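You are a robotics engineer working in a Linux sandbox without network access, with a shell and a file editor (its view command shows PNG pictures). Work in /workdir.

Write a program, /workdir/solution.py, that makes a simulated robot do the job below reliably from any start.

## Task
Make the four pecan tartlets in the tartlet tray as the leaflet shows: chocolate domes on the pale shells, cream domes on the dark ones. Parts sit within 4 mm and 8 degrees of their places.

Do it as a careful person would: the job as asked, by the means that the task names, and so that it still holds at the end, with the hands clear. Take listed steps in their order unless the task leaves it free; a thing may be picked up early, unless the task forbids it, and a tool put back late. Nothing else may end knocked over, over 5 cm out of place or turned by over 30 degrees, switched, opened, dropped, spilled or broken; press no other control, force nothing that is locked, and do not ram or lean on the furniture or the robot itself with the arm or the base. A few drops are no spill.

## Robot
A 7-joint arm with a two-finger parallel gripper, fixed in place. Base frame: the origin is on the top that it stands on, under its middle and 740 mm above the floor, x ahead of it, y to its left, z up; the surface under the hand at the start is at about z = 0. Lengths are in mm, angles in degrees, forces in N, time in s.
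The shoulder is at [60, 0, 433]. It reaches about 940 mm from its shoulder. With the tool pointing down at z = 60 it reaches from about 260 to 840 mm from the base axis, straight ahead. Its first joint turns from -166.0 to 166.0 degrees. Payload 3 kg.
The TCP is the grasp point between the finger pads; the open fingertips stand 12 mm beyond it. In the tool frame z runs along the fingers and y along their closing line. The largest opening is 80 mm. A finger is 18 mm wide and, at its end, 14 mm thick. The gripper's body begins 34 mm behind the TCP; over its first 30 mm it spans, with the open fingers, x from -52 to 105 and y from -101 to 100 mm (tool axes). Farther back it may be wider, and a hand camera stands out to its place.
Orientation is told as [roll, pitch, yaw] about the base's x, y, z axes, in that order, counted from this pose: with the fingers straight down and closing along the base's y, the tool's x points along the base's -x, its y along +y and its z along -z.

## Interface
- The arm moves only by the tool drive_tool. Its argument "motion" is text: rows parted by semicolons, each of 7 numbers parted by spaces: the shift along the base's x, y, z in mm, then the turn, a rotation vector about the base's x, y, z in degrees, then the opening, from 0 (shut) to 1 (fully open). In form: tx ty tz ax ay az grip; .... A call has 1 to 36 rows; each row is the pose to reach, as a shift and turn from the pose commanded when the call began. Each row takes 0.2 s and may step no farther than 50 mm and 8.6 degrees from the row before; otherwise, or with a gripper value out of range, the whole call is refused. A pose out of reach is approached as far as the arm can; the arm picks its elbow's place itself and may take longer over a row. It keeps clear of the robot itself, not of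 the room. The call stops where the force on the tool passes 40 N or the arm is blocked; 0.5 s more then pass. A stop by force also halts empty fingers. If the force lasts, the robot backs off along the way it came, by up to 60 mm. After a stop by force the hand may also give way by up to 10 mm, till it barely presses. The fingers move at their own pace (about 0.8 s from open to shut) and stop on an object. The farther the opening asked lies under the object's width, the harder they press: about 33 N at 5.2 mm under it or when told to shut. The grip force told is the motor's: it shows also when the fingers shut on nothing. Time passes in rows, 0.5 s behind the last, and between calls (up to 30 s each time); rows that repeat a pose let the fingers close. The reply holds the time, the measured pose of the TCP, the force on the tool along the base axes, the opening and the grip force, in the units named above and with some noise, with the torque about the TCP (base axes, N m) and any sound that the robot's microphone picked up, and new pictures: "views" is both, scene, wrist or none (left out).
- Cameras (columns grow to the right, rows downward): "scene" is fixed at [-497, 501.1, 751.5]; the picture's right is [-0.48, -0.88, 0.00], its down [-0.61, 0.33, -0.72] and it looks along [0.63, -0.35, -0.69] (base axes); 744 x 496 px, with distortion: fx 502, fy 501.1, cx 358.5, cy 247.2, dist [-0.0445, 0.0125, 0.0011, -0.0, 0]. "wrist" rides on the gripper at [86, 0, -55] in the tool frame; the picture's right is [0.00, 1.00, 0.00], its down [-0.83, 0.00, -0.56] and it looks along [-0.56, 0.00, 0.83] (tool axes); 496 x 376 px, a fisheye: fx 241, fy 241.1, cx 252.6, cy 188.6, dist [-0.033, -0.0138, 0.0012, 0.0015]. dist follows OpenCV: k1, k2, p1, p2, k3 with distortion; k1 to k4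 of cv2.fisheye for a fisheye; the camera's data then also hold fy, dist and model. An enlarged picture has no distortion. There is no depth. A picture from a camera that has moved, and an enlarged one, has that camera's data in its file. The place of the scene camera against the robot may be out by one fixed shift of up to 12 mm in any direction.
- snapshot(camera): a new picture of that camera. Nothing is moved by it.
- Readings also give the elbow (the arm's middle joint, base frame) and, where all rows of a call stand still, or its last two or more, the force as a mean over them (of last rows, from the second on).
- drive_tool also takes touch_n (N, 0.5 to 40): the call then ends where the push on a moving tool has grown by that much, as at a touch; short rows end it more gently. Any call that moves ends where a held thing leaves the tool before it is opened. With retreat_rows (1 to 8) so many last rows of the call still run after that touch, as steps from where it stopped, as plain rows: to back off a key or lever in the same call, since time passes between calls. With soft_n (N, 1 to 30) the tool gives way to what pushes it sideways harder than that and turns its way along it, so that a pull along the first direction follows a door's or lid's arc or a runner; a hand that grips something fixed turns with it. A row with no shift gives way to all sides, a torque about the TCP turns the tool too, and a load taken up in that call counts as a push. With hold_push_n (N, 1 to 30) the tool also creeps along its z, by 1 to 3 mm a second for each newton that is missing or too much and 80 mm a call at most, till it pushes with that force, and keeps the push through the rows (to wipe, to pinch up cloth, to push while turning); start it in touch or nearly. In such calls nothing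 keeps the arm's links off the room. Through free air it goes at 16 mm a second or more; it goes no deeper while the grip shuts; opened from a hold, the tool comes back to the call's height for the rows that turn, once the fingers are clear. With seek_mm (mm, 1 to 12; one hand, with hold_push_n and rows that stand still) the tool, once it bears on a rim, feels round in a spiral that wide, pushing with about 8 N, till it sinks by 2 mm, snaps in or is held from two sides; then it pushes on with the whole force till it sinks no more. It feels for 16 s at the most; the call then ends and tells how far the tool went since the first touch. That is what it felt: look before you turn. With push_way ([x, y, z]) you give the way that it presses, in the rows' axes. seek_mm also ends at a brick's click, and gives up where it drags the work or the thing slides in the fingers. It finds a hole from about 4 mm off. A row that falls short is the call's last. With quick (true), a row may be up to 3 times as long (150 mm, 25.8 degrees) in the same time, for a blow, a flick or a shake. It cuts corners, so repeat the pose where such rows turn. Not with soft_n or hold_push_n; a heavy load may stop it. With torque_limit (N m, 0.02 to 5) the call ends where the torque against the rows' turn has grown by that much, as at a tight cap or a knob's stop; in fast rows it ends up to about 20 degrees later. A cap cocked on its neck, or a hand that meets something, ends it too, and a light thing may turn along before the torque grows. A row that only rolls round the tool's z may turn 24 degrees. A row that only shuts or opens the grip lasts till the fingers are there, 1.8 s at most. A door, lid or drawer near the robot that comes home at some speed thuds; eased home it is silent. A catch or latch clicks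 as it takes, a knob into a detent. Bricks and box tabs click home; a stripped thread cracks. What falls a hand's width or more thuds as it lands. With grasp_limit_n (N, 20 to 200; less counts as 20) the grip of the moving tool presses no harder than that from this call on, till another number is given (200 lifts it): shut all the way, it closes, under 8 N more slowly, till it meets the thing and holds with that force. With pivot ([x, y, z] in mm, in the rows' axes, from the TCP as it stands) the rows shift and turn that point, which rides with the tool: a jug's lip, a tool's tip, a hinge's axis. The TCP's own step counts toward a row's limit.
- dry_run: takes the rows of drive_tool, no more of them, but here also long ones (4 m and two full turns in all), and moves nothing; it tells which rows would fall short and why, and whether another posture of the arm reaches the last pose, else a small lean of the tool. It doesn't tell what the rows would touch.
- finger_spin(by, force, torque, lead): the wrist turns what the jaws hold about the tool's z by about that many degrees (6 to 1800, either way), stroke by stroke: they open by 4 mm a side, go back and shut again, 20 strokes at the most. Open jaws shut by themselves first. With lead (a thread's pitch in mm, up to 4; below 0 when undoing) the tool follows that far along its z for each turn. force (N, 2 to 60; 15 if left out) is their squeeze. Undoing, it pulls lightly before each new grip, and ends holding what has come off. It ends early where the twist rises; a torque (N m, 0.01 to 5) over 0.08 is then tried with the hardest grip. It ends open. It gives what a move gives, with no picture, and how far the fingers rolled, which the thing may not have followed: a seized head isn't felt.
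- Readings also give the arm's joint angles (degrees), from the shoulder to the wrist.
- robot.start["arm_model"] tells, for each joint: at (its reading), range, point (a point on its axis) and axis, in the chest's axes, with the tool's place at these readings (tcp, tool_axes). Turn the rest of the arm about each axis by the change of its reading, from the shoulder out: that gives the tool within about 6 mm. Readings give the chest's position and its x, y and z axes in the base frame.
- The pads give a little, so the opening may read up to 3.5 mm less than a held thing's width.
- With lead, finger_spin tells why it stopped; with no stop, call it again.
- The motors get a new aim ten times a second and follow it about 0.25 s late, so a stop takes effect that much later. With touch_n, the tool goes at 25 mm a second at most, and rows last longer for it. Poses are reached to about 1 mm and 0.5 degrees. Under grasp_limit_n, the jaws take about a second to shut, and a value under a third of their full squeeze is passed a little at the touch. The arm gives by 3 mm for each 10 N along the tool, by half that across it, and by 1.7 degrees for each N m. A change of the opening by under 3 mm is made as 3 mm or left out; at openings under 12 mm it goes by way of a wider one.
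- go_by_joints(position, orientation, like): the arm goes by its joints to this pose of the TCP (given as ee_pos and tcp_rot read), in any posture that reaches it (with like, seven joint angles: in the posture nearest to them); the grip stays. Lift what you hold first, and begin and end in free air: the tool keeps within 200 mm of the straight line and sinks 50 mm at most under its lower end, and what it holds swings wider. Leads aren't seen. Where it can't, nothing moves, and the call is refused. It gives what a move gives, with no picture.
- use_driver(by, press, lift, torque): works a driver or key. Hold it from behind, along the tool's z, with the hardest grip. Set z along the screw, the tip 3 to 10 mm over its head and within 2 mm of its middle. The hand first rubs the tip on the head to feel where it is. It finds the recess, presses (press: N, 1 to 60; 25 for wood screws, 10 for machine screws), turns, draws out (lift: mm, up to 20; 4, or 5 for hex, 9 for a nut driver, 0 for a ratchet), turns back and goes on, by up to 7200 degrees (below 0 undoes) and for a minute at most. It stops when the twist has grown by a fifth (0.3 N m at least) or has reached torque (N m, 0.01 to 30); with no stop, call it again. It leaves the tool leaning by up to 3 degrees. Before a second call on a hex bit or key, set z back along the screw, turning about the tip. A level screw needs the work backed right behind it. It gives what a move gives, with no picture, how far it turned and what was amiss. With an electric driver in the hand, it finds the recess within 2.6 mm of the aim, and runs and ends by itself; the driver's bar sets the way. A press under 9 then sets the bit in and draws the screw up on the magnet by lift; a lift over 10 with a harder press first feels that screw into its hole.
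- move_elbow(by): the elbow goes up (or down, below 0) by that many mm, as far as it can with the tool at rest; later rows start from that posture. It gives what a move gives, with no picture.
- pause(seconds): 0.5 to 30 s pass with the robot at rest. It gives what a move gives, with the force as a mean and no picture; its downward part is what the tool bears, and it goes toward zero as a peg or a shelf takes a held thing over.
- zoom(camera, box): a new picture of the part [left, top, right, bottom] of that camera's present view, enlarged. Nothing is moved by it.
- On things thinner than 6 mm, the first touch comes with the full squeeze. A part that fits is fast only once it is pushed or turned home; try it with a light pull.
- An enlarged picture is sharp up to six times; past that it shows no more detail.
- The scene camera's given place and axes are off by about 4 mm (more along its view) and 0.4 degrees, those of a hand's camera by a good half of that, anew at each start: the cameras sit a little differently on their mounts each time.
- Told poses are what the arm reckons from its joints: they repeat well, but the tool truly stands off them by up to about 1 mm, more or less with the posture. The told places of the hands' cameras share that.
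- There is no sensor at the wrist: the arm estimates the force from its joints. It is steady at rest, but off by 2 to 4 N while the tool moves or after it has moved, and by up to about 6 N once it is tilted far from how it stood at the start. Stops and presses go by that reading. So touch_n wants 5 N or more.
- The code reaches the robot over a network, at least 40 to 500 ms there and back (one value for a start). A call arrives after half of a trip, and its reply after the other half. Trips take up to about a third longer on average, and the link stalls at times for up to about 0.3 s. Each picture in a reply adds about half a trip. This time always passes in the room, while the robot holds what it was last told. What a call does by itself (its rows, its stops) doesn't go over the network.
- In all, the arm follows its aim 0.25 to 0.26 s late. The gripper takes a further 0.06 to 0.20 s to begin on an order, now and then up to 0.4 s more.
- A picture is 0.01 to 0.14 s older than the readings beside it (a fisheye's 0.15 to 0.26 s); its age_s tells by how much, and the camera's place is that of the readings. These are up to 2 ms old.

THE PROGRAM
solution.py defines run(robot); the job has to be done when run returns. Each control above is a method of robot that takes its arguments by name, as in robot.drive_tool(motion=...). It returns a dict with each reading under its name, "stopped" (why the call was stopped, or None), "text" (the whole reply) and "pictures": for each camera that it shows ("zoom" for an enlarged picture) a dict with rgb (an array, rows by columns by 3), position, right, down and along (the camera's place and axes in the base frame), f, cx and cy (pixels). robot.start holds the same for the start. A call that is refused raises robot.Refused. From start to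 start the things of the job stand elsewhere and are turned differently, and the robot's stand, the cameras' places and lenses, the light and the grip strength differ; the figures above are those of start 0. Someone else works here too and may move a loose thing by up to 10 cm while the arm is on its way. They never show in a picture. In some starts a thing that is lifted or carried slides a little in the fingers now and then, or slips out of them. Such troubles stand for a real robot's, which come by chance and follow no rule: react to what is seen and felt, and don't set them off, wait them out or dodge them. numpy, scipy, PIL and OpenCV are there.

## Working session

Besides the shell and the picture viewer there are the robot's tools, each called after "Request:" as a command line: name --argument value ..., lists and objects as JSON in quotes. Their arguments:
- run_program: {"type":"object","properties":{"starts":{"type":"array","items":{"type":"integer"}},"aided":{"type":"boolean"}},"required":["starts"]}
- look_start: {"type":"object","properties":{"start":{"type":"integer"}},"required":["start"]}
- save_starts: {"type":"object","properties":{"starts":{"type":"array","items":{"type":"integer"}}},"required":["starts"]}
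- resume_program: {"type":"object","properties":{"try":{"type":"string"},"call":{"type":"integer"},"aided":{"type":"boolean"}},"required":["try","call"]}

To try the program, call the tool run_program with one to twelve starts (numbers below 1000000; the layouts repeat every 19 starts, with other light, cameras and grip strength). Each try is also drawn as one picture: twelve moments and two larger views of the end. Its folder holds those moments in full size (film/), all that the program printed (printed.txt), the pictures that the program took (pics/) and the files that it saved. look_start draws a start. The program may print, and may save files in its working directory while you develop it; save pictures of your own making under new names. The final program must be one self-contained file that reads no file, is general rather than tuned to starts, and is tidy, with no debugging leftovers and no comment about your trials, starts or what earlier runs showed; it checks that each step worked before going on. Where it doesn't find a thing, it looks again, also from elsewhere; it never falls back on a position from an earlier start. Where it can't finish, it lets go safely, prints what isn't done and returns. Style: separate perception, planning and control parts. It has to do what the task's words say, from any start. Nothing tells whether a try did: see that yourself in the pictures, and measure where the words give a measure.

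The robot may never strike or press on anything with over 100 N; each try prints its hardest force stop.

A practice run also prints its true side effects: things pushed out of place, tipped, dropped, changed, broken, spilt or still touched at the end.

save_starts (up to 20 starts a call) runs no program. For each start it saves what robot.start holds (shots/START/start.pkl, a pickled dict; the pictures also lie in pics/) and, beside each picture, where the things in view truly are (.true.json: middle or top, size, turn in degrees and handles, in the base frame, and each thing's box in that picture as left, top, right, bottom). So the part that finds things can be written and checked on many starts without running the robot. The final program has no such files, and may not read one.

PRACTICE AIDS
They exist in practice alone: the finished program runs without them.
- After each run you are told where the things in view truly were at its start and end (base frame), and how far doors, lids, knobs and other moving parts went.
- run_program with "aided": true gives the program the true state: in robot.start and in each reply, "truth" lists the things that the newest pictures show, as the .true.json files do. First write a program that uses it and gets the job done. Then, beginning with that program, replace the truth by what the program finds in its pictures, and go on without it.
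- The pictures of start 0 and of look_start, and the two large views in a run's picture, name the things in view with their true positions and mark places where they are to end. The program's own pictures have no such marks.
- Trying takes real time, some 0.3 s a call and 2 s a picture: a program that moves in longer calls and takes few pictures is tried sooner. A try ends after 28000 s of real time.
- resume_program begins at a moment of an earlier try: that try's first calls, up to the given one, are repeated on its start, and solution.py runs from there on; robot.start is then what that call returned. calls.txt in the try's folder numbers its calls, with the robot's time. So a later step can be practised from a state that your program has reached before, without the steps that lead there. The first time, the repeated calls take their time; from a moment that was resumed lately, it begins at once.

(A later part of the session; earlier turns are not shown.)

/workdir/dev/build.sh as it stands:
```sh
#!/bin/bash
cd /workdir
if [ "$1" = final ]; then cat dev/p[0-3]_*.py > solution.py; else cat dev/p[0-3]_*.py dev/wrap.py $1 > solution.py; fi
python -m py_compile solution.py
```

View /tmp/a.png

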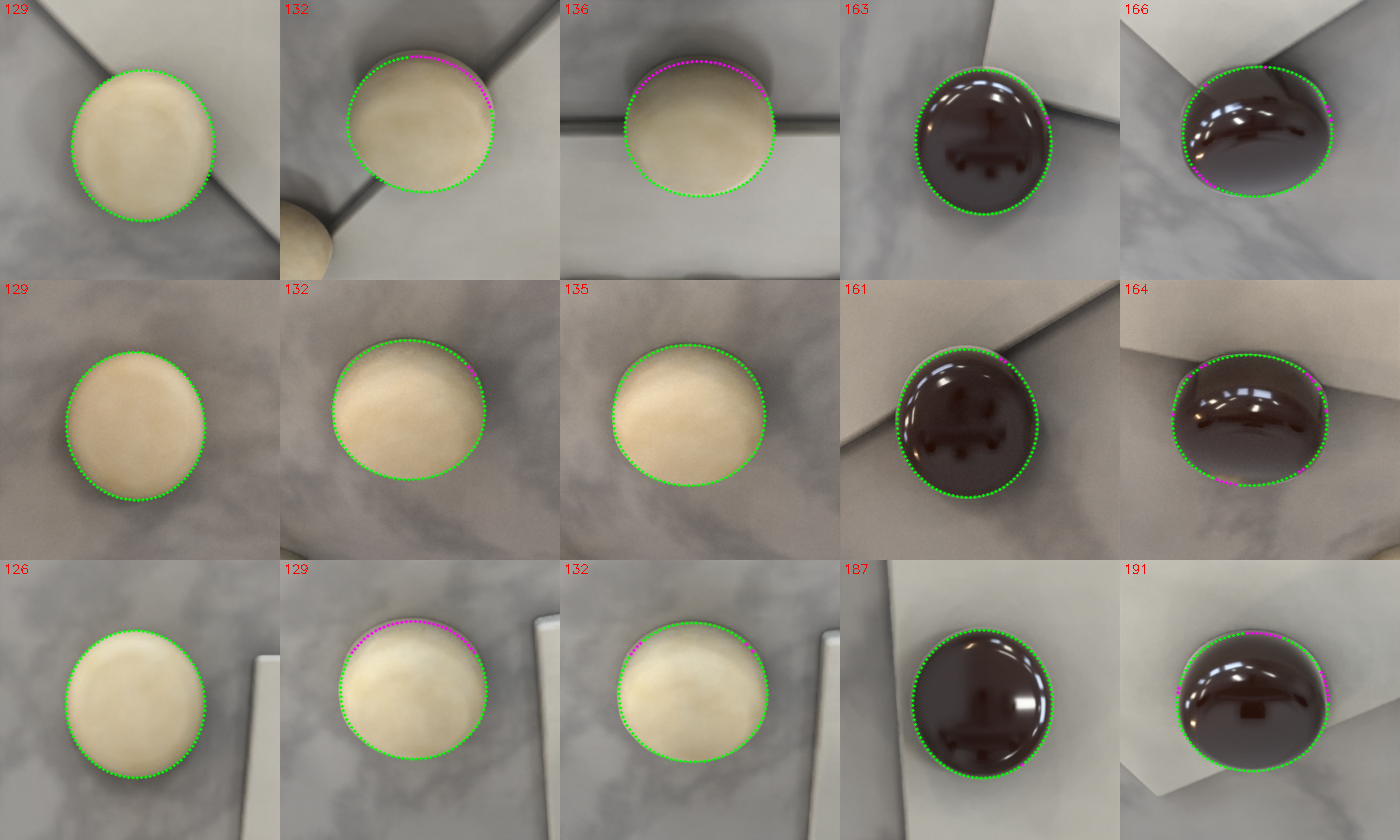

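```bash
cd /workdir/dev; wc -l *.py build.sh; cat p0_head.py
```

```text
   58 base.py
   35 cam.py
   44 kin0.py
   26 kinpart.py
   37 lib.py
   19 mont.py
  289 p0_head.py
  304 p1_see.py
  371 p2_plan.py
  378 p3_job.py
   20 plate.py
   11 sheet.py
   21 t.py
   15 t_survey.py
   12 tr.py
   61 wrap.py
   28 x_grip.py
    4 build.sh
 1733 total
"""Assemble four pecan tartlets in the tartlet tray, in the order of the leaflet.

Lengths are in mm, angles in degrees and forces in N, in the robot's base frame.
The parts of this file: models of the things, perception, planning, control, and the job.
"""
import itertools
from dataclasses import dataclass

import cv2
import numpy as np
from scipy import ndimage
from scipy.linalg import block_diag
from scipy.spatial.transform import Rotation

# ----------------------------------------------------------------------------------------------
# Geometry and models of the things
# ----------------------------------------------------------------------------------------------

UP = np.array([0.0, 0.0, 1.0])
TOOL_DOWN = np.diag([-1.0, 1.0, -1.0])


def unit(vectors):
    return vectors / np.maximum(np.linalg.norm(vectors, axis=-1, keepdims=True), 1e-9)


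def turn(axes, angles):
    return Rotation.from_euler(axes, angles, degrees=True).as_matrix()


def angle_between(a, b):
    return np.degrees(np.arccos(np.clip(np.sum(unit(a) * unit(b), axis=-1), -1, 1)))


def circle(count):
    angles = np.arange(count) * 2 * np.pi / count
    return np.stack([np.cos(angles), np.sin(angles), np.zeros(count)], axis=1)


class Pose:
    """A rigid placement: origin p and axes R (as columns)."""

    def __init__(self, p=(0, 0, 0), R=None):
        self.p = np.array(p, float)
        self.R = np.eye(3) if R is None else np.array(R, float)

    def __matmul__(self, other):
        return Pose(self.apply(other.p), self.R @ other.R)

    def apply(self, points):
        return np.asarray(points, float) @ self.R.T + self.p

    def local(self, points):
        return (np.asarray(points, float) - self.p) @ self.R

    def inverse(self):
        return Pose(-self.p @ self.R, self.R.T)

    def shifted(self, shift):
        return Pose(self.p + shift, self.R)

    def nudged(self, step):
        """The pose after a shift step[:3] and a turn step[3:] about its own origin."""
        return Pose(self.p + step[:3], Rotation.from_rotvec(step[3:], degrees=True).as_matrix() @ self.R)

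    def step_to(self, other):
        return np.r_[other.p - self.p, Rotation.from_matrix(other.R @ self.R.T).as_rotvec(degrees=True)]

    def distance(self, other):
        return float(np.linalg.norm(other.p - self.p))

    def angle(self, other):
        return float(np.linalg.norm(self.step_to(other)[3:]))

    @property
    def tilt(self):
        return float(angle_between(self.R[:, 2], UP))

    @property
    def yaw(self):
        return float(np.degrees(np.arctan2(self.R[1, 0], self.R[0, 0])))


def upright(p, yaw=0.0):
    return Pose(p, turn("z", yaw))


class Box:
    """A block between two corners in the frame of a pose."""

    def __init__(self, low, high, pose=None):
        low, high = np.minimum(low, high), np.maximum(low, high)
        self.pose = (pose or Pose()) @ Pose((low + high) / 2)
        self.half = (high - low) / 2

    def distance(self, points):
        beyond = np.abs(self.pose.local(points)) - self.half
        return np.linalg.norm(np.maximum(beyond, 0), axis=-1) + np.minimum(beyond.max(axis=-1), 0)

    def hides(self, eye, points):
        start = self.pose.local(eye)
        way = self.pose.local(points) - start
        way = np.where(np.abs(way) < 1e-6, 1e-6, way)
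        a, b = (-self.half - start) / way, (self.half - start) / way
        enter, leave = np.minimum(a, b).max(axis=-1), np.maximum(a, b).min(axis=-1)
        return (enter < leave) & (enter < 1) & (leave > 0)


class Column:
    """An upright cylinder that stands on the table."""

    def __init__(self, centre, radius, top):
        self.centre, self.radius, self.top = np.array(centre[:2], float), radius, top

    def distance(self, points):
        side = np.linalg.norm(points[..., :2] - self.centre, axis=-1) - self.radius
        above = points[..., 2] - self.top
        return np.hypot(np.maximum(side, 0), np.maximum(above, 0)) + np.minimum(np.maximum(side, above), 0)

    def hides(self, eye, points):
        way = points - eye
        low = np.clip((self.top - eye[2]) / np.minimum(way[..., 2], -1e-6), 0, None)
        nearest = way[..., :2] @ (self.centre - eye[:2]) / np.maximum(np.sum(way[..., :2] ** 2, axis=-1), 1e-6)
        share = np.clip(nearest, np.minimum(low, 1), 1)[..., None]
        return (low < 1) & (np.linalg.norm(eye[:2] + share * way[..., :2] - self.centre, axis=-1) < self.radius)


class Solid:
    """A convex part given by rings (radius, height); its origin is the middle of its underside."""

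    def __init__(self, rings, edge, slimness=1.0):
        self.radius = max(radius for radius, _ in rings)
        self.height = rings[-1][1]
        self.slimness = slimness
        self.edge = np.array(edge, float)
        section = circle(60) * [1, slimness, 0]
        self.points = np.vstack([section * radius + height * UP for radius, height in rings])

    def outline(self, eye):
        """Points of the silhouette as seen from the eye, and the direction out of it at each."""
        along = unit(self.points.mean(axis=0) - eye)
        right = unit(np.cross(along, np.eye(3)[np.argmin(np.abs(along))]))
        plane = np.array([right, np.cross(along, right)])
        rays = self.points - eye
        flat = rays @ plane.T / (rays @ along)[:, None]
        hull = cv2.convexHull(np.float32(flat * 1000), returnPoints=False)[:, 0]
        hull = np.r_[hull, hull[0]]
        length = np.r_[0, np.cumsum(np.linalg.norm(np.diff(flat[hull], axis=0), axis=1))]
        at = np.linspace(0, length[-1], 96, endpoint=False)
        points = np.stack([np.interp(at, length, column) for column in self.points[hull].T], axis=1)
        tangents = np.roll(points, -1, axis=0) - np.roll(points, 1, axis=0)
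        out = unit(np.cross(tangents, points - eye))
        out *= np.sign(np.sum(out * (points - self.points.mean(axis=0)), axis=1))[:, None]
        return points, tangents, out, np.tile(self.edge, (len(points), 1))


class Drawing:
    """Flat convex patches, each given by its corners and by how its colour differs from that around it."""

    def __init__(self, patches, spacing):
        rows = []
        for corners, edge in patches:
            corners = np.array(corners, float)
            for a, b in zip(corners, np.roll(corners, -1, axis=0)):
                out = unit(np.cross(b - a, UP))
                out *= np.sign(out @ (a - corners.mean(axis=0)))
                shares = np.linspace(0, 1, int(np.linalg.norm(b - a) / spacing) + 2)[1:-1]
                rows += [(a + share * (b - a), b - a, out, edge) for share in shares]
        self.samples = [np.array(column, float) for column in zip(*rows)]

    def outline(self, eye):
        return self.samples


def rectangle(left, right, near, far, z=0.0):
    return [(left, near, z), (right, near, z), (right, far, z), (left, far, z)]


# Colours are (log brightness, log red over blue, log green over magenta). An edge is told by weights
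# on the colour just inside less the colour just outside.
TEAL_EDGE = (0.0, -1.5, 2.0)
TRAY_HALF = (90.0, 101.0)
TRAY_TOP = 15.0


class TrayShape(Drawing):
    """The tray's rim and its label, which lies along the side at -y."""

    def __init__(self):
        x, y = TRAY_HALF
        super().__init__([(rectangle(-x, x, -y, y, TRAY_TOP), TEAL_EDGE),
                          (rectangle(-81, 81, -95, -73, TRAY_TOP), (0.5, 1.0, -1.0))], spacing=5)

    def outline(self, eye):
        points, tangents, out, edges = self.samples
        on_rim = np.any(np.abs(points[:, :2]) > np.array(TRAY_HALF) - 0.1, axis=1)
        side_shows = on_rim & (np.sum(out * (eye - points), axis=1) > 0)
        return points - np.outer(side_shows, TRAY_TOP * UP), tangents, out, edges


@dataclass(frozen=True, eq=False)
class Kind:
    name: str
    shape: Solid
    colour: tuple       # against the table
    grips: tuple        # (turn of the closing line from the part's y, width between the pads)
    tip_height: float   # of the fingertips over the part's underside
    hold_height: float  # of the line where the pads bear
    seat: float         # height of the underside in the finished tartlet
    tip_limit: float    # how far over the seat the fingertips have to stay

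    @property
    def round(self):
        return self.shape.slimness == 1.0


SHELL_RINGS = [(23.3, 0), (28.1, 18), (28.1, 19)]
DOME_RINGS = [(18.5, 0), (20.3, 2), (21, 5), (21, 8), (20.3, 11.5), (18.6, 14.5), (16, 16.7), (12, 18)]
PECAN_RINGS = [(12, 0), (15.5, 1.5), (16.5, 4), (15.3, 6.5), (12, 8.5), (6, 10)]
PALE_SHELL = Kind("pale shell", Solid(SHELL_RINGS, (0, 1.0, 0)), (-0.39, 0.76, 0.10), ((0, 57),), 13, 18, 5, 11.5)
DARK_SHELL = Kind("dark shell", Solid(SHELL_RINGS, (-0.4, 1.0, -1.5)), (-1.22, 0.43, -0.09), ((0, 57),), 13, 18, 5, 11.5)
FILLING = Kind("filling disc", Solid([(20.5, 0), (24, 14), (23.6, 15)], (0, 1.0, 0)),
               (-0.48, 0.92, 0.06), ((0, 47.5),), 11, 14, 9, 15.8)
CREAM_DOME = Kind("cream dome", Solid(DOME_RINGS, (0.3, 3.0, 3.0)), (0.17, 0.20, 0.04), ((0, 42),), 5.5, 8, 24, 1.5)
CHOCOLATE_DOME = Kind("chocolate dome", Solid(DOME_RINGS, (-0.8, 0, -2.0)),
                      (-0.96, 0.15, -0.07), ((0, 42),), 5.5, 8, 24, 1.5)
PECAN = Kind("pecan half", Solid(PECAN_RINGS, (-0.3, 1.0, -1.5), slimness=0.6),
             (-1.0, 0.62, -0.13), ((0, 20), (90, 33)), 0.8, 4, 42, 0.8)
KINDS = (PALE_SHELL, DARK_SHELL, FILLING, CREAM_DOME, CHOCOLATE_DOME, PECAN)

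# The leaflet's tartlets, from the bottom up, by their wells in the tray's frame; pecans lie along its x.
DARK_TARTLET = (DARK_SHELL, FILLING, CREAM_DOME, PECAN)
PALE_TARTLET = (PALE_SHELL, FILLING, CHOCOLATE_DOME, PECAN)
RECIPE = {(-45, 57): DARK_TARTLET, (45, 57): PALE_TARTLET, (-45, -33): PALE_TARTLET, (45, -33): DARK_TARTLET}

TRAY = TrayShape()
BOARD_TOP = 6.0
RAIL_TOP = 14.0

# The leaflet's frame lies on its sheet, in the middle of the lower edge, with y up the sheet.
LEAFLET_SLOPE = 60.0
LEAFLET_PANELS = (rectangle(80, 172, 16, 124),
                  [(-93, 42, 0), (7, 24, 0), (46, 108, 0), (-53, 125, 0)],
                  [(-194, 180, 0), (-125, 166, 0), (-103, 226, 0), (-171, 234, 0)])
LEAFLET = Drawing([(panel, (-0.3, -1.0, 1.0)) for panel in LEAFLET_PANELS], spacing=8)

# The open fingers' dark pads, in a plane that faces the hand camera.
PAD_PLANE = Pose((0.6, 0, 1.9), turn("xz", [-56, 90]))
PAD_CORNERS = np.array([(38.8, -11, 0), (49.9, -11, 0), (54.2, 1.5, 0), (46.4, 11.1, 0), (38.3, 11.1, 0),
                        (37.2, 5, 0), (35.7, 0.5, 0), (35.9, -4.5, 0)])
PADS = Drawing([(PAD_CORNERS * [side, 1, 1], (-1.0, 0, 0)) for side in (-1, 1)], spacing=0.8)

# The robot's own stand: plate, pedestal, first link and post.
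ARM_AXIS = np.array([60.0, 0.0, 0.0])
STAND = (Box((-200, -130, 70), (145, 215, 100)), Column((0, 0), 105, 70),
         Column(ARM_AXIS, 64, 480), Column((-160, 172), 32, 1500))


@dataclass(eq=False)
class Part:
    kind: Kind
    pose: Pose
    failures: int = 0

    @property
    def middle(self):
        return self.pose.apply(self.kind.shape.height / 2 * UP)

    def column(self):
        return Column(self.middle, self.kind.shape.radius, self.pose.apply(self.kind.shape.points)[:, 2].max())


def leaflet_blocks(pose):
    foot = upright(pose.p, pose.yaw)
    return [Box((-212, 0, -8), (212, 308, 2), pose), Box((-160, 70, 0), (160, 195, 110), foot)]


def azimuth(point):
    return np.degrees(np.arctan2(point[..., 1] - ARM_AXIS[1], point[..., 0] - ARM_AXIS[0]))


def reach(point):
    return np.linalg.norm((point - ARM_AXIS)[..., :2], axis=-1)


def around_arm(radius, angle, z):
    return ARM_AXIS + turn("z", angle) @ [radius, 0, z]
```

```bash
cd /workdir/dev; cat p1_see.py
```

```text
# ----------------------------------------------------------------------------------------------
# Perception
# ----------------------------------------------------------------------------------------------

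def hand_blocks(tool, opening):
    """What the hand hides from its own camera."""
    blocks = [Box((-40, -110, -100), (27, 110, -30), tool)]
    for side in (-1, 1):
        inner = side * (opening / 2 - 1.5)
        blocks.append(Box((-11, inner, -8), (11, inner + side * 19, 13.5), tool))
        blocks.append(Box((-13, inner + side * 3, -40), (13, inner + side * 31, -5), tool))
    return blocks


class View:
    """A picture with its camera. The camera's frame has x to the right, y down and z along the view."""

    def __init__(self, picture, mount, blocks):
        self.told = Pose(picture["position"], np.transpose([picture[key] for key in ("right", "down", "along")]))
        self.camera = self.told @ mount
        self.blocks = list(blocks)
        self.focal = np.array([picture["f"], picture.get("fy", picture["f"])], float)
        self.centre = np.array([picture["cx"], picture["cy"]], float)
        self.fisheye = picture["dist"] if picture.get("model") == "fisheye" else None
        self.size = np.array(picture["rgb"].shape[1::-1])
        red, green, blue = cv2.split(np.log(cv2.GaussianBlur(np.float32(picture["rgb"]), (0, 0), 0.7) + 8))
        self.colours = cv2.merge([(red + green + blue) / 3, red - blue, green - (red + blue) / 2])

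    def _bent(self, angle):
        return 1 + sum(k * angle ** (2 * n + 2) for n, k in enumerate(self.fisheye))

    def project(self, points, camera=None):
        local = (camera or self.camera).local(points)
        if self.fisheye is None:
            scale = 1 / np.maximum(local[..., 2], 1.0)
        else:
            off_axis = np.maximum(np.hypot(local[..., 0], local[..., 1]), 1e-6)
            angle = np.minimum(np.arctan2(off_axis, local[..., 2]), 1.5)
            scale = angle * self._bent(angle) / off_axis
        return local[..., :2] * scale[..., None] * self.focal + self.centre

    def on_plane(self, pixel, z):
        """Where the ray through a pixel meets the level z."""
        flat = (np.asarray(pixel, float) - self.centre) / self.focal
        if self.fisheye is not None:
            angle = bent = np.linalg.norm(flat)
            for _ in range(10):
                angle = bent / self._bent(angle)
            flat = unit(flat) * np.tan(min(angle, 1.5))
        ray = self.camera.R @ np.r_[flat, 1]
        return self.camera.p + ray * (z - self.camera.p[2]) / min(ray[2], -1e-3)

    def sees(self, points):
        pixels = self.project(points)
        seen = np.all((pixels > 3) & (pixels < self.size - 4), axis=-1)
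        seen &= angle_between(points - self.camera.p, self.camera.R[:, 2]) < 56
        for block in self.blocks:
            seen &= ~block.hides(self.camera.p, points)
        return seen

    def sample(self, pixels):
        """Colours at a two-dimensional array of pixel places."""
        return cv2.remap(self.colours, np.float32(pixels), None, cv2.INTER_LINEAR, borderMode=cv2.BORDER_REPLICATE)


class Edges:
    """The picture's edges that lie nearest to the outline of a shape at a pose."""

    STEPS = 24

    def __init__(self, view, shape, pose, span):
        points, tangents, out, weights = shape.outline(pose.local(view.camera.p))
        seen = view.sees(pose.apply(points))
        self.view, self.points, self.share = view, points[seen], seen.mean()
        self.count = int(seen.sum())
        if not self.count:
            return
        pixels = view.project(pose.apply(self.points))
        along = unit(view.project(pose.apply(self.points + 0.1 * unit(tangents[seen]))) - pixels)
        self.normals = along[:, ::-1] * [1, -1]
        outward = view.project(pose.apply(self.points + 0.1 * out[seen])) - pixels
        self.normals *= np.sign(np.sum(self.normals * outward, axis=1))[:, None]
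        self.pixels_per_mm = view.focal[0] / np.linalg.norm(pose.apply(self.points) - view.camera.p, axis=1)
        step = np.maximum(1.4 * span * self.pixels_per_mm / self.STEPS, 0.35)
        ticks = np.arange(-self.STEPS, self.STEPS + 1)
        lines = pixels[:, None] + (ticks * step[:, None])[..., None] * self.normals[:, None]
        profile = np.mean([view.sample(lines + side * (along * step[:, None])[:, None]) for side in (-3, 0, 3)], axis=0)
        fall = -ndimage.gaussian_filter1d(profile, 2.0, axis=1, order=1, mode="nearest") * 5.0
        score = np.einsum("ntc,nc->nt", fall, weights[seen])
        score = np.maximum(score, 0) + 0.25 * np.abs(fall[..., 0])
        best = np.clip(np.argmax(score * np.exp(-0.5 * (ticks / (0.7 * self.STEPS)) ** 2), axis=1), 1, 2 * self.STEPS - 1)
        before, peak, after = (score[np.arange(self.count), best + k] for k in (-1, 0, 1))
        fine = np.clip(0.5 * (before - after) / np.minimum(before - 2 * peak + after, -1e-6), -1, 1)
        self.found = pixels + ((ticks[best] + fine) * step)[:, None] * self.normals
        self.strength = np.clip((peak - 0.03) / 0.12, 0, 1)
        self.blur = np.maximum(0.25, 0.5 / self.pixels_per_mm)

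    def offsets(self, pose):
        """How far, in mm, the found edges lie outside the outline at this pose."""
        pixels = self.view.project(pose.apply(self.points))
        return np.sum((self.found - pixels) * self.normals, axis=1) / self.pixels_per_mm

    def equations(self, pose, span):
        """The offsets and how they change with the pose, weighted so that stray edges count little."""
        offsets = self.offsets(pose)
        slopes = np.stack([self.offsets(pose.nudged(step)) - offsets for step in 0.01 * np.eye(6)], axis=1) / 0.01
        width = np.maximum(0.25 * span, 1.5 * self.blur)
        trust = np.sqrt(self.strength) / (1 + (offsets / width) ** 2) / np.hypot(self.blur, 0.1 * span) / 3
        return offsets * trust, slopes * trust[:, None]

    def agreeing(self, pose):
        return (np.abs(self.offsets(pose)) < 0.3 + 2 * self.blur) & (self.strength > 0.2)


@dataclass
class Fit:
    pose: Pose
    support: float = 0.0  # share of the visible outline that was found in the pictures
    latest: float = 0.0   # the same for the last view alone
    share: float = 0.0    # share of the outline that the best view shows


def fit_pose(views, shape, guess, leeway, spans=(6, 6, 4, 4, 2.5, 2.5, 1.5, 1.5, 1.5), start=None):
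    """Fit a shape's outline to the views. Leeway tells how far it may be from the guess (shift and turn).

    Each view may see the thing slightly askew, the more the farther away its camera is.
    """
    pose, askew = start or guess, np.zeros((len(views), 3))
    slack = np.repeat([0.004 * view.camera.distance(guess) for view in views], 3)
    firmness = 1 / np.r_[leeway, slack]
    for span in spans:
        edges = {i: Edges(view, shape, pose.shifted(askew[i]), span) for i, view in enumerate(views)}
        edges = {i: found for i, found in edges.items() if found.count}
        if not edges:
            return Fit(guess)
        for _ in range(2):
            rows, wanted = [np.diag(firmness)], [-np.r_[guess.step_to(pose), askew.ravel()] * firmness]
            for i, found in edges.items():
                offsets, slopes = found.equations(pose.shifted(askew[i]), span)
                rows.append(np.hstack([slopes, np.kron(np.eye(len(views))[i], slopes[:, :3])]))
                wanted.append(-offsets)
            step = np.linalg.lstsq(np.vstack(rows), np.concatenate(wanted), rcond=None)[0]
            pose, askew = pose.nudged(step[:6]), askew + step[6:].reshape(-1, 3)
    agreeing = {i: found.agreeing(pose.shifted(askew[i])) for i, found in edges.items()}
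    return Fit(pose, np.concatenate(list(agreeing.values())).mean(), np.mean(agreeing.get(len(views) - 1, 0)),
               max(found.share for found in edges.values()))


ON_TABLE = np.array([30, 30, 0.05, 0.02, 0.02, 20])


def fit_part(views, shape, guess, shift, tilt):
    """Fit a part that lies within about that shift and tilt of the guess."""
    leeway = np.array([shift, shift, shift, tilt, tilt, 15])
    best = fit_pose(views, shape, guess, leeway)
    for offset in 7 * circle(5):
        if best.support < 0.8:
            best = max(best, fit_pose(views, shape, guess, leeway, start=guess.shifted(offset)), key=lambda f: f.support)
    return best


def find_mount(views, tools):
    """The camera's true place against its told one, from where the open fingers show in the views."""
    shifts = []
    for view, tool in zip(views, tools):
        pads = tool @ PAD_PLANE
        fit = fit_pose([view], PADS, pads, np.array([3, 3, 3, 0.1, 0.1, 0.1]), spans=(6, 5, 4, 3, 2, 1.5, 1.5))
        if fit.support > 0.6:
            shifts.append((pads.p - fit.pose.p) @ view.told.R)
    return Pose(np.median(shifts, axis=0)) if shifts else Pose()


def table_colour(views):
    """The colour of the table and the boards, which fill the brighter half of the views."""
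    colours = np.concatenate([view.colours[20:240:4, 60:-60:4].reshape(-1, 3) for view in views])
    return np.median(colours[colours[:, 0] > np.percentile(colours[:, 0], 60)], axis=0)


def is_teal(colours, table):
    return (colours[..., 1] < table[1] - 0.17) & (colours[..., 2] > table[2] + 0.05)


class Plan:
    """A view redrawn as seen from straight above, for things at one level."""

    def __init__(self, view, z, centre, half, cell):
        ticks = np.arange(-half, half, cell)
        self.points = np.stack(np.meshgrid(centre[0] + ticks, centre[1] + ticks, [z]), axis=-1)[:, :, 0]
        self.colours = view.sample(view.project(self.points))
        coarse = np.uint8(view.sees(self.points[2::4, 2::4]))
        self.seen = cv2.resize(coarse, self.points.shape[:2], interpolation=cv2.INTER_NEAREST) > 0


def find_leaflet(views, table):
    """The leaflet's pose, from its teal pictures; None if it is not in the views."""
    points, _, out, _ = LEAFLET.samples
    probes = np.concatenate([points[::2] - 7 * out[::2], points[::2] + 7 * out[::2]])
    signs = np.repeat([1.0, -1.0], len(probes) // 2)
    middles = [np.mean(panel, axis=0) for panel in LEAFLET_PANELS[:2]]
    slopes = [turn("xz", [LEAFLET_SLOPE, yaw]) for yaw in range(0, 360, 4)]
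    guesses = []
    for view in views:
        mask = cv2.morphologyEx(np.uint8(is_teal(view.colours, table)), cv2.MORPH_CLOSE, np.ones((3, 3)))
        _, _, stats, centres = cv2.connectedComponentsWithStats(mask)
        for index in np.argsort(-stats[1:, cv2.CC_STAT_AREA])[:4] + 1:
            for middle in middles:
                spot = view.on_plane(centres[index], (slopes[0] @ middle)[2])
                guesses += [Pose(spot - R @ middle, R) for R in slopes]
    if not guesses:
        return None
    places = np.array([guess.apply(probes) for guess in guesses])
    scores = sum((is_teal(view.sample(view.project(places)), table) & view.sees(places)) @ signs for view in views)
    fits = [fit_pose(views, LEAFLET, guesses[index], ON_TABLE, spans=(14, 10, 7, 5, 4))
            for index in np.argsort(-scores)[:3]]
    best = max(fits, key=lambda fit: fit.support)
    return best.pose if best.support > 0.35 else None


def find_tray(views, table):
    """The tray's pose, with the label telling which way round it lies; None if it is not in the views."""
    cell = 4
    plans = [Plan(view, TRAY_TOP, ARM_AXIS, 880, cell) for view in views]
    teal = sum(plan.seen & is_teal(plan.colours, table) for plan in plans)
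    mask = np.uint8(teal > 0.5 * sum(plan.seen for plan in plans))
    contours, _ = cv2.findContours(cv2.morphologyEx(mask, cv2.MORPH_OPEN, np.ones((2, 2))),
                                   cv2.RETR_EXTERNAL, cv2.CHAIN_APPROX_SIMPLE)
    if not contours:
        return None
    centre, _, yaw = cv2.minAreaRect(max(contours, key=lambda contour: cv2.contourArea(cv2.convexHull(contour))))
    middle = np.r_[plans[0].points[0, 0, :2] + np.array(centre) * cell, 0]
    fits = [fit_pose(views, TRAY, upright(middle, yaw + quarter), ON_TABLE, spans=(16, 12, 8, 6, 4, 3))
            for quarter in (0, 90, 180, 270)]
    best = max(fits, key=lambda fit: fit.support)
    return upright([*best.pose.p[:2], 0], best.pose.yaw) if best.support > 0.6 and best.share > 0.6 else None


@dataclass
class Spot:
    """A patch in one view that may be a part."""
    place: np.ndarray
    yaw: float
    misfits: np.ndarray  # for each kind
    weight: float


def find_spots(view, table, centre, half):
    """Patches of a part's size that are warmer or darker than what they lie on."""
    cell = 2
    plan = Plan(view, 15.0, centre, half, cell)
    teal = is_teal(plan.colours, table)
    plain = np.where((plan.seen & ~teal)[..., None], plan.colours - table, 0)
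    levels = np.array([60, 200, 200])
    ground = cv2.medianBlur(np.uint8(np.clip(plain[1::3, 1::3] * levels + 128, 0, 255)), 27)
    ground = (cv2.resize(np.float32(ground), plain.shape[:2]) - 128) / levels
    contrast = plain - ground
    mask = np.uint8((contrast[..., 1] > 0.12 + 0.25 * np.maximum(-contrast[..., 0], 0)) | (contrast[..., 0] < -0.62))
    mask = ndimage.binary_fill_holes(cv2.morphologyEx(mask, cv2.MORPH_CLOSE, np.ones((3, 3))))
    depth = cv2.distanceTransform(np.uint8(mask), cv2.DIST_L2, cv2.DIST_MASK_PRECISE) * cell
    smooth = cv2.GaussianBlur(depth, (0, 0), 2)
    peaks = (smooth == ndimage.maximum_filter(smooth, 21)) & (depth > 6) & (depth < 36) & (ground[..., 0] > -0.45)
    spots, span = [], 28
    for row, column in np.argwhere(peaks[span:-span, span:-span]) + span:
        window = np.s_[row - span:row + span + 1, column - span:column + span + 1]
        offsets = (plan.points[window] - plan.points[row, column])[..., :2]
        away = np.linalg.norm(offsets, axis=-1)
        radius = depth[window][away < 5].max()
        ring = (away > radius + 12) & (away < radius + 19)
        if not plan.seen[window][away < radius + 4].all() or mask[window][ring].mean() > 0.45:
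            continue
        colour = np.median(contrast[window][away < 0.75 * radius], axis=0)
        body = offsets[mask[window] & (away < max(radius + 3, 21))]
        long_way = np.linalg.eigh(np.cov(body.T))[1][:, 1]
        misfits = [np.sum(((colour - kind.colour) / [0.25, 0.07 + 0.1 * kind.colour[1], 0.03]) ** 2)
                   + ((radius - kind.shape.radius * kind.shape.slimness) / 2.2) ** 2 for kind in KINDS]
        place = plan.points[row, column] + np.r_[body.mean(axis=0), 0]
        sight = view.camera.p - place
        if min(misfits) < 25:
            spots.append(Spot(place, np.degrees(np.arctan2(long_way[1], long_way[0])), np.array(misfits),
                              (sight[2] / (sight @ sight)) ** 3))
    return spots


def find_parts(views, table, centre, half):
    """The parts in a square of the table on which the views agree."""
    groups = []
    for spot in sorted((s for view in views for s in find_spots(view, table, centre, half)), key=lambda s: -s.weight):
        group = next((g for g in groups if np.linalg.norm(g[0].place - spot.place) < 22), None)
        if group is None:
            groups.append([spot])
        else:
            group.append(spot)
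    parts = []
    for group in groups:
        weights = [spot.weight for spot in group]
        place = np.average([spot.place for spot in group], axis=0, weights=weights)
        misfits = np.average([spot.misfits for spot in group], axis=0, weights=weights)
        kind = KINDS[np.argmin(misfits)]
        witnesses = sum(view.sees(place + 40 * circle(8)).all() for view in views)
        if 2 * len(group) >= witnesses:
            foot = RAIL_TOP if kind is PECAN else BOARD_TOP / 2
            parts.append(Part(kind, upright([*place[:2], foot], group[0].yaw)))
    return parts
```

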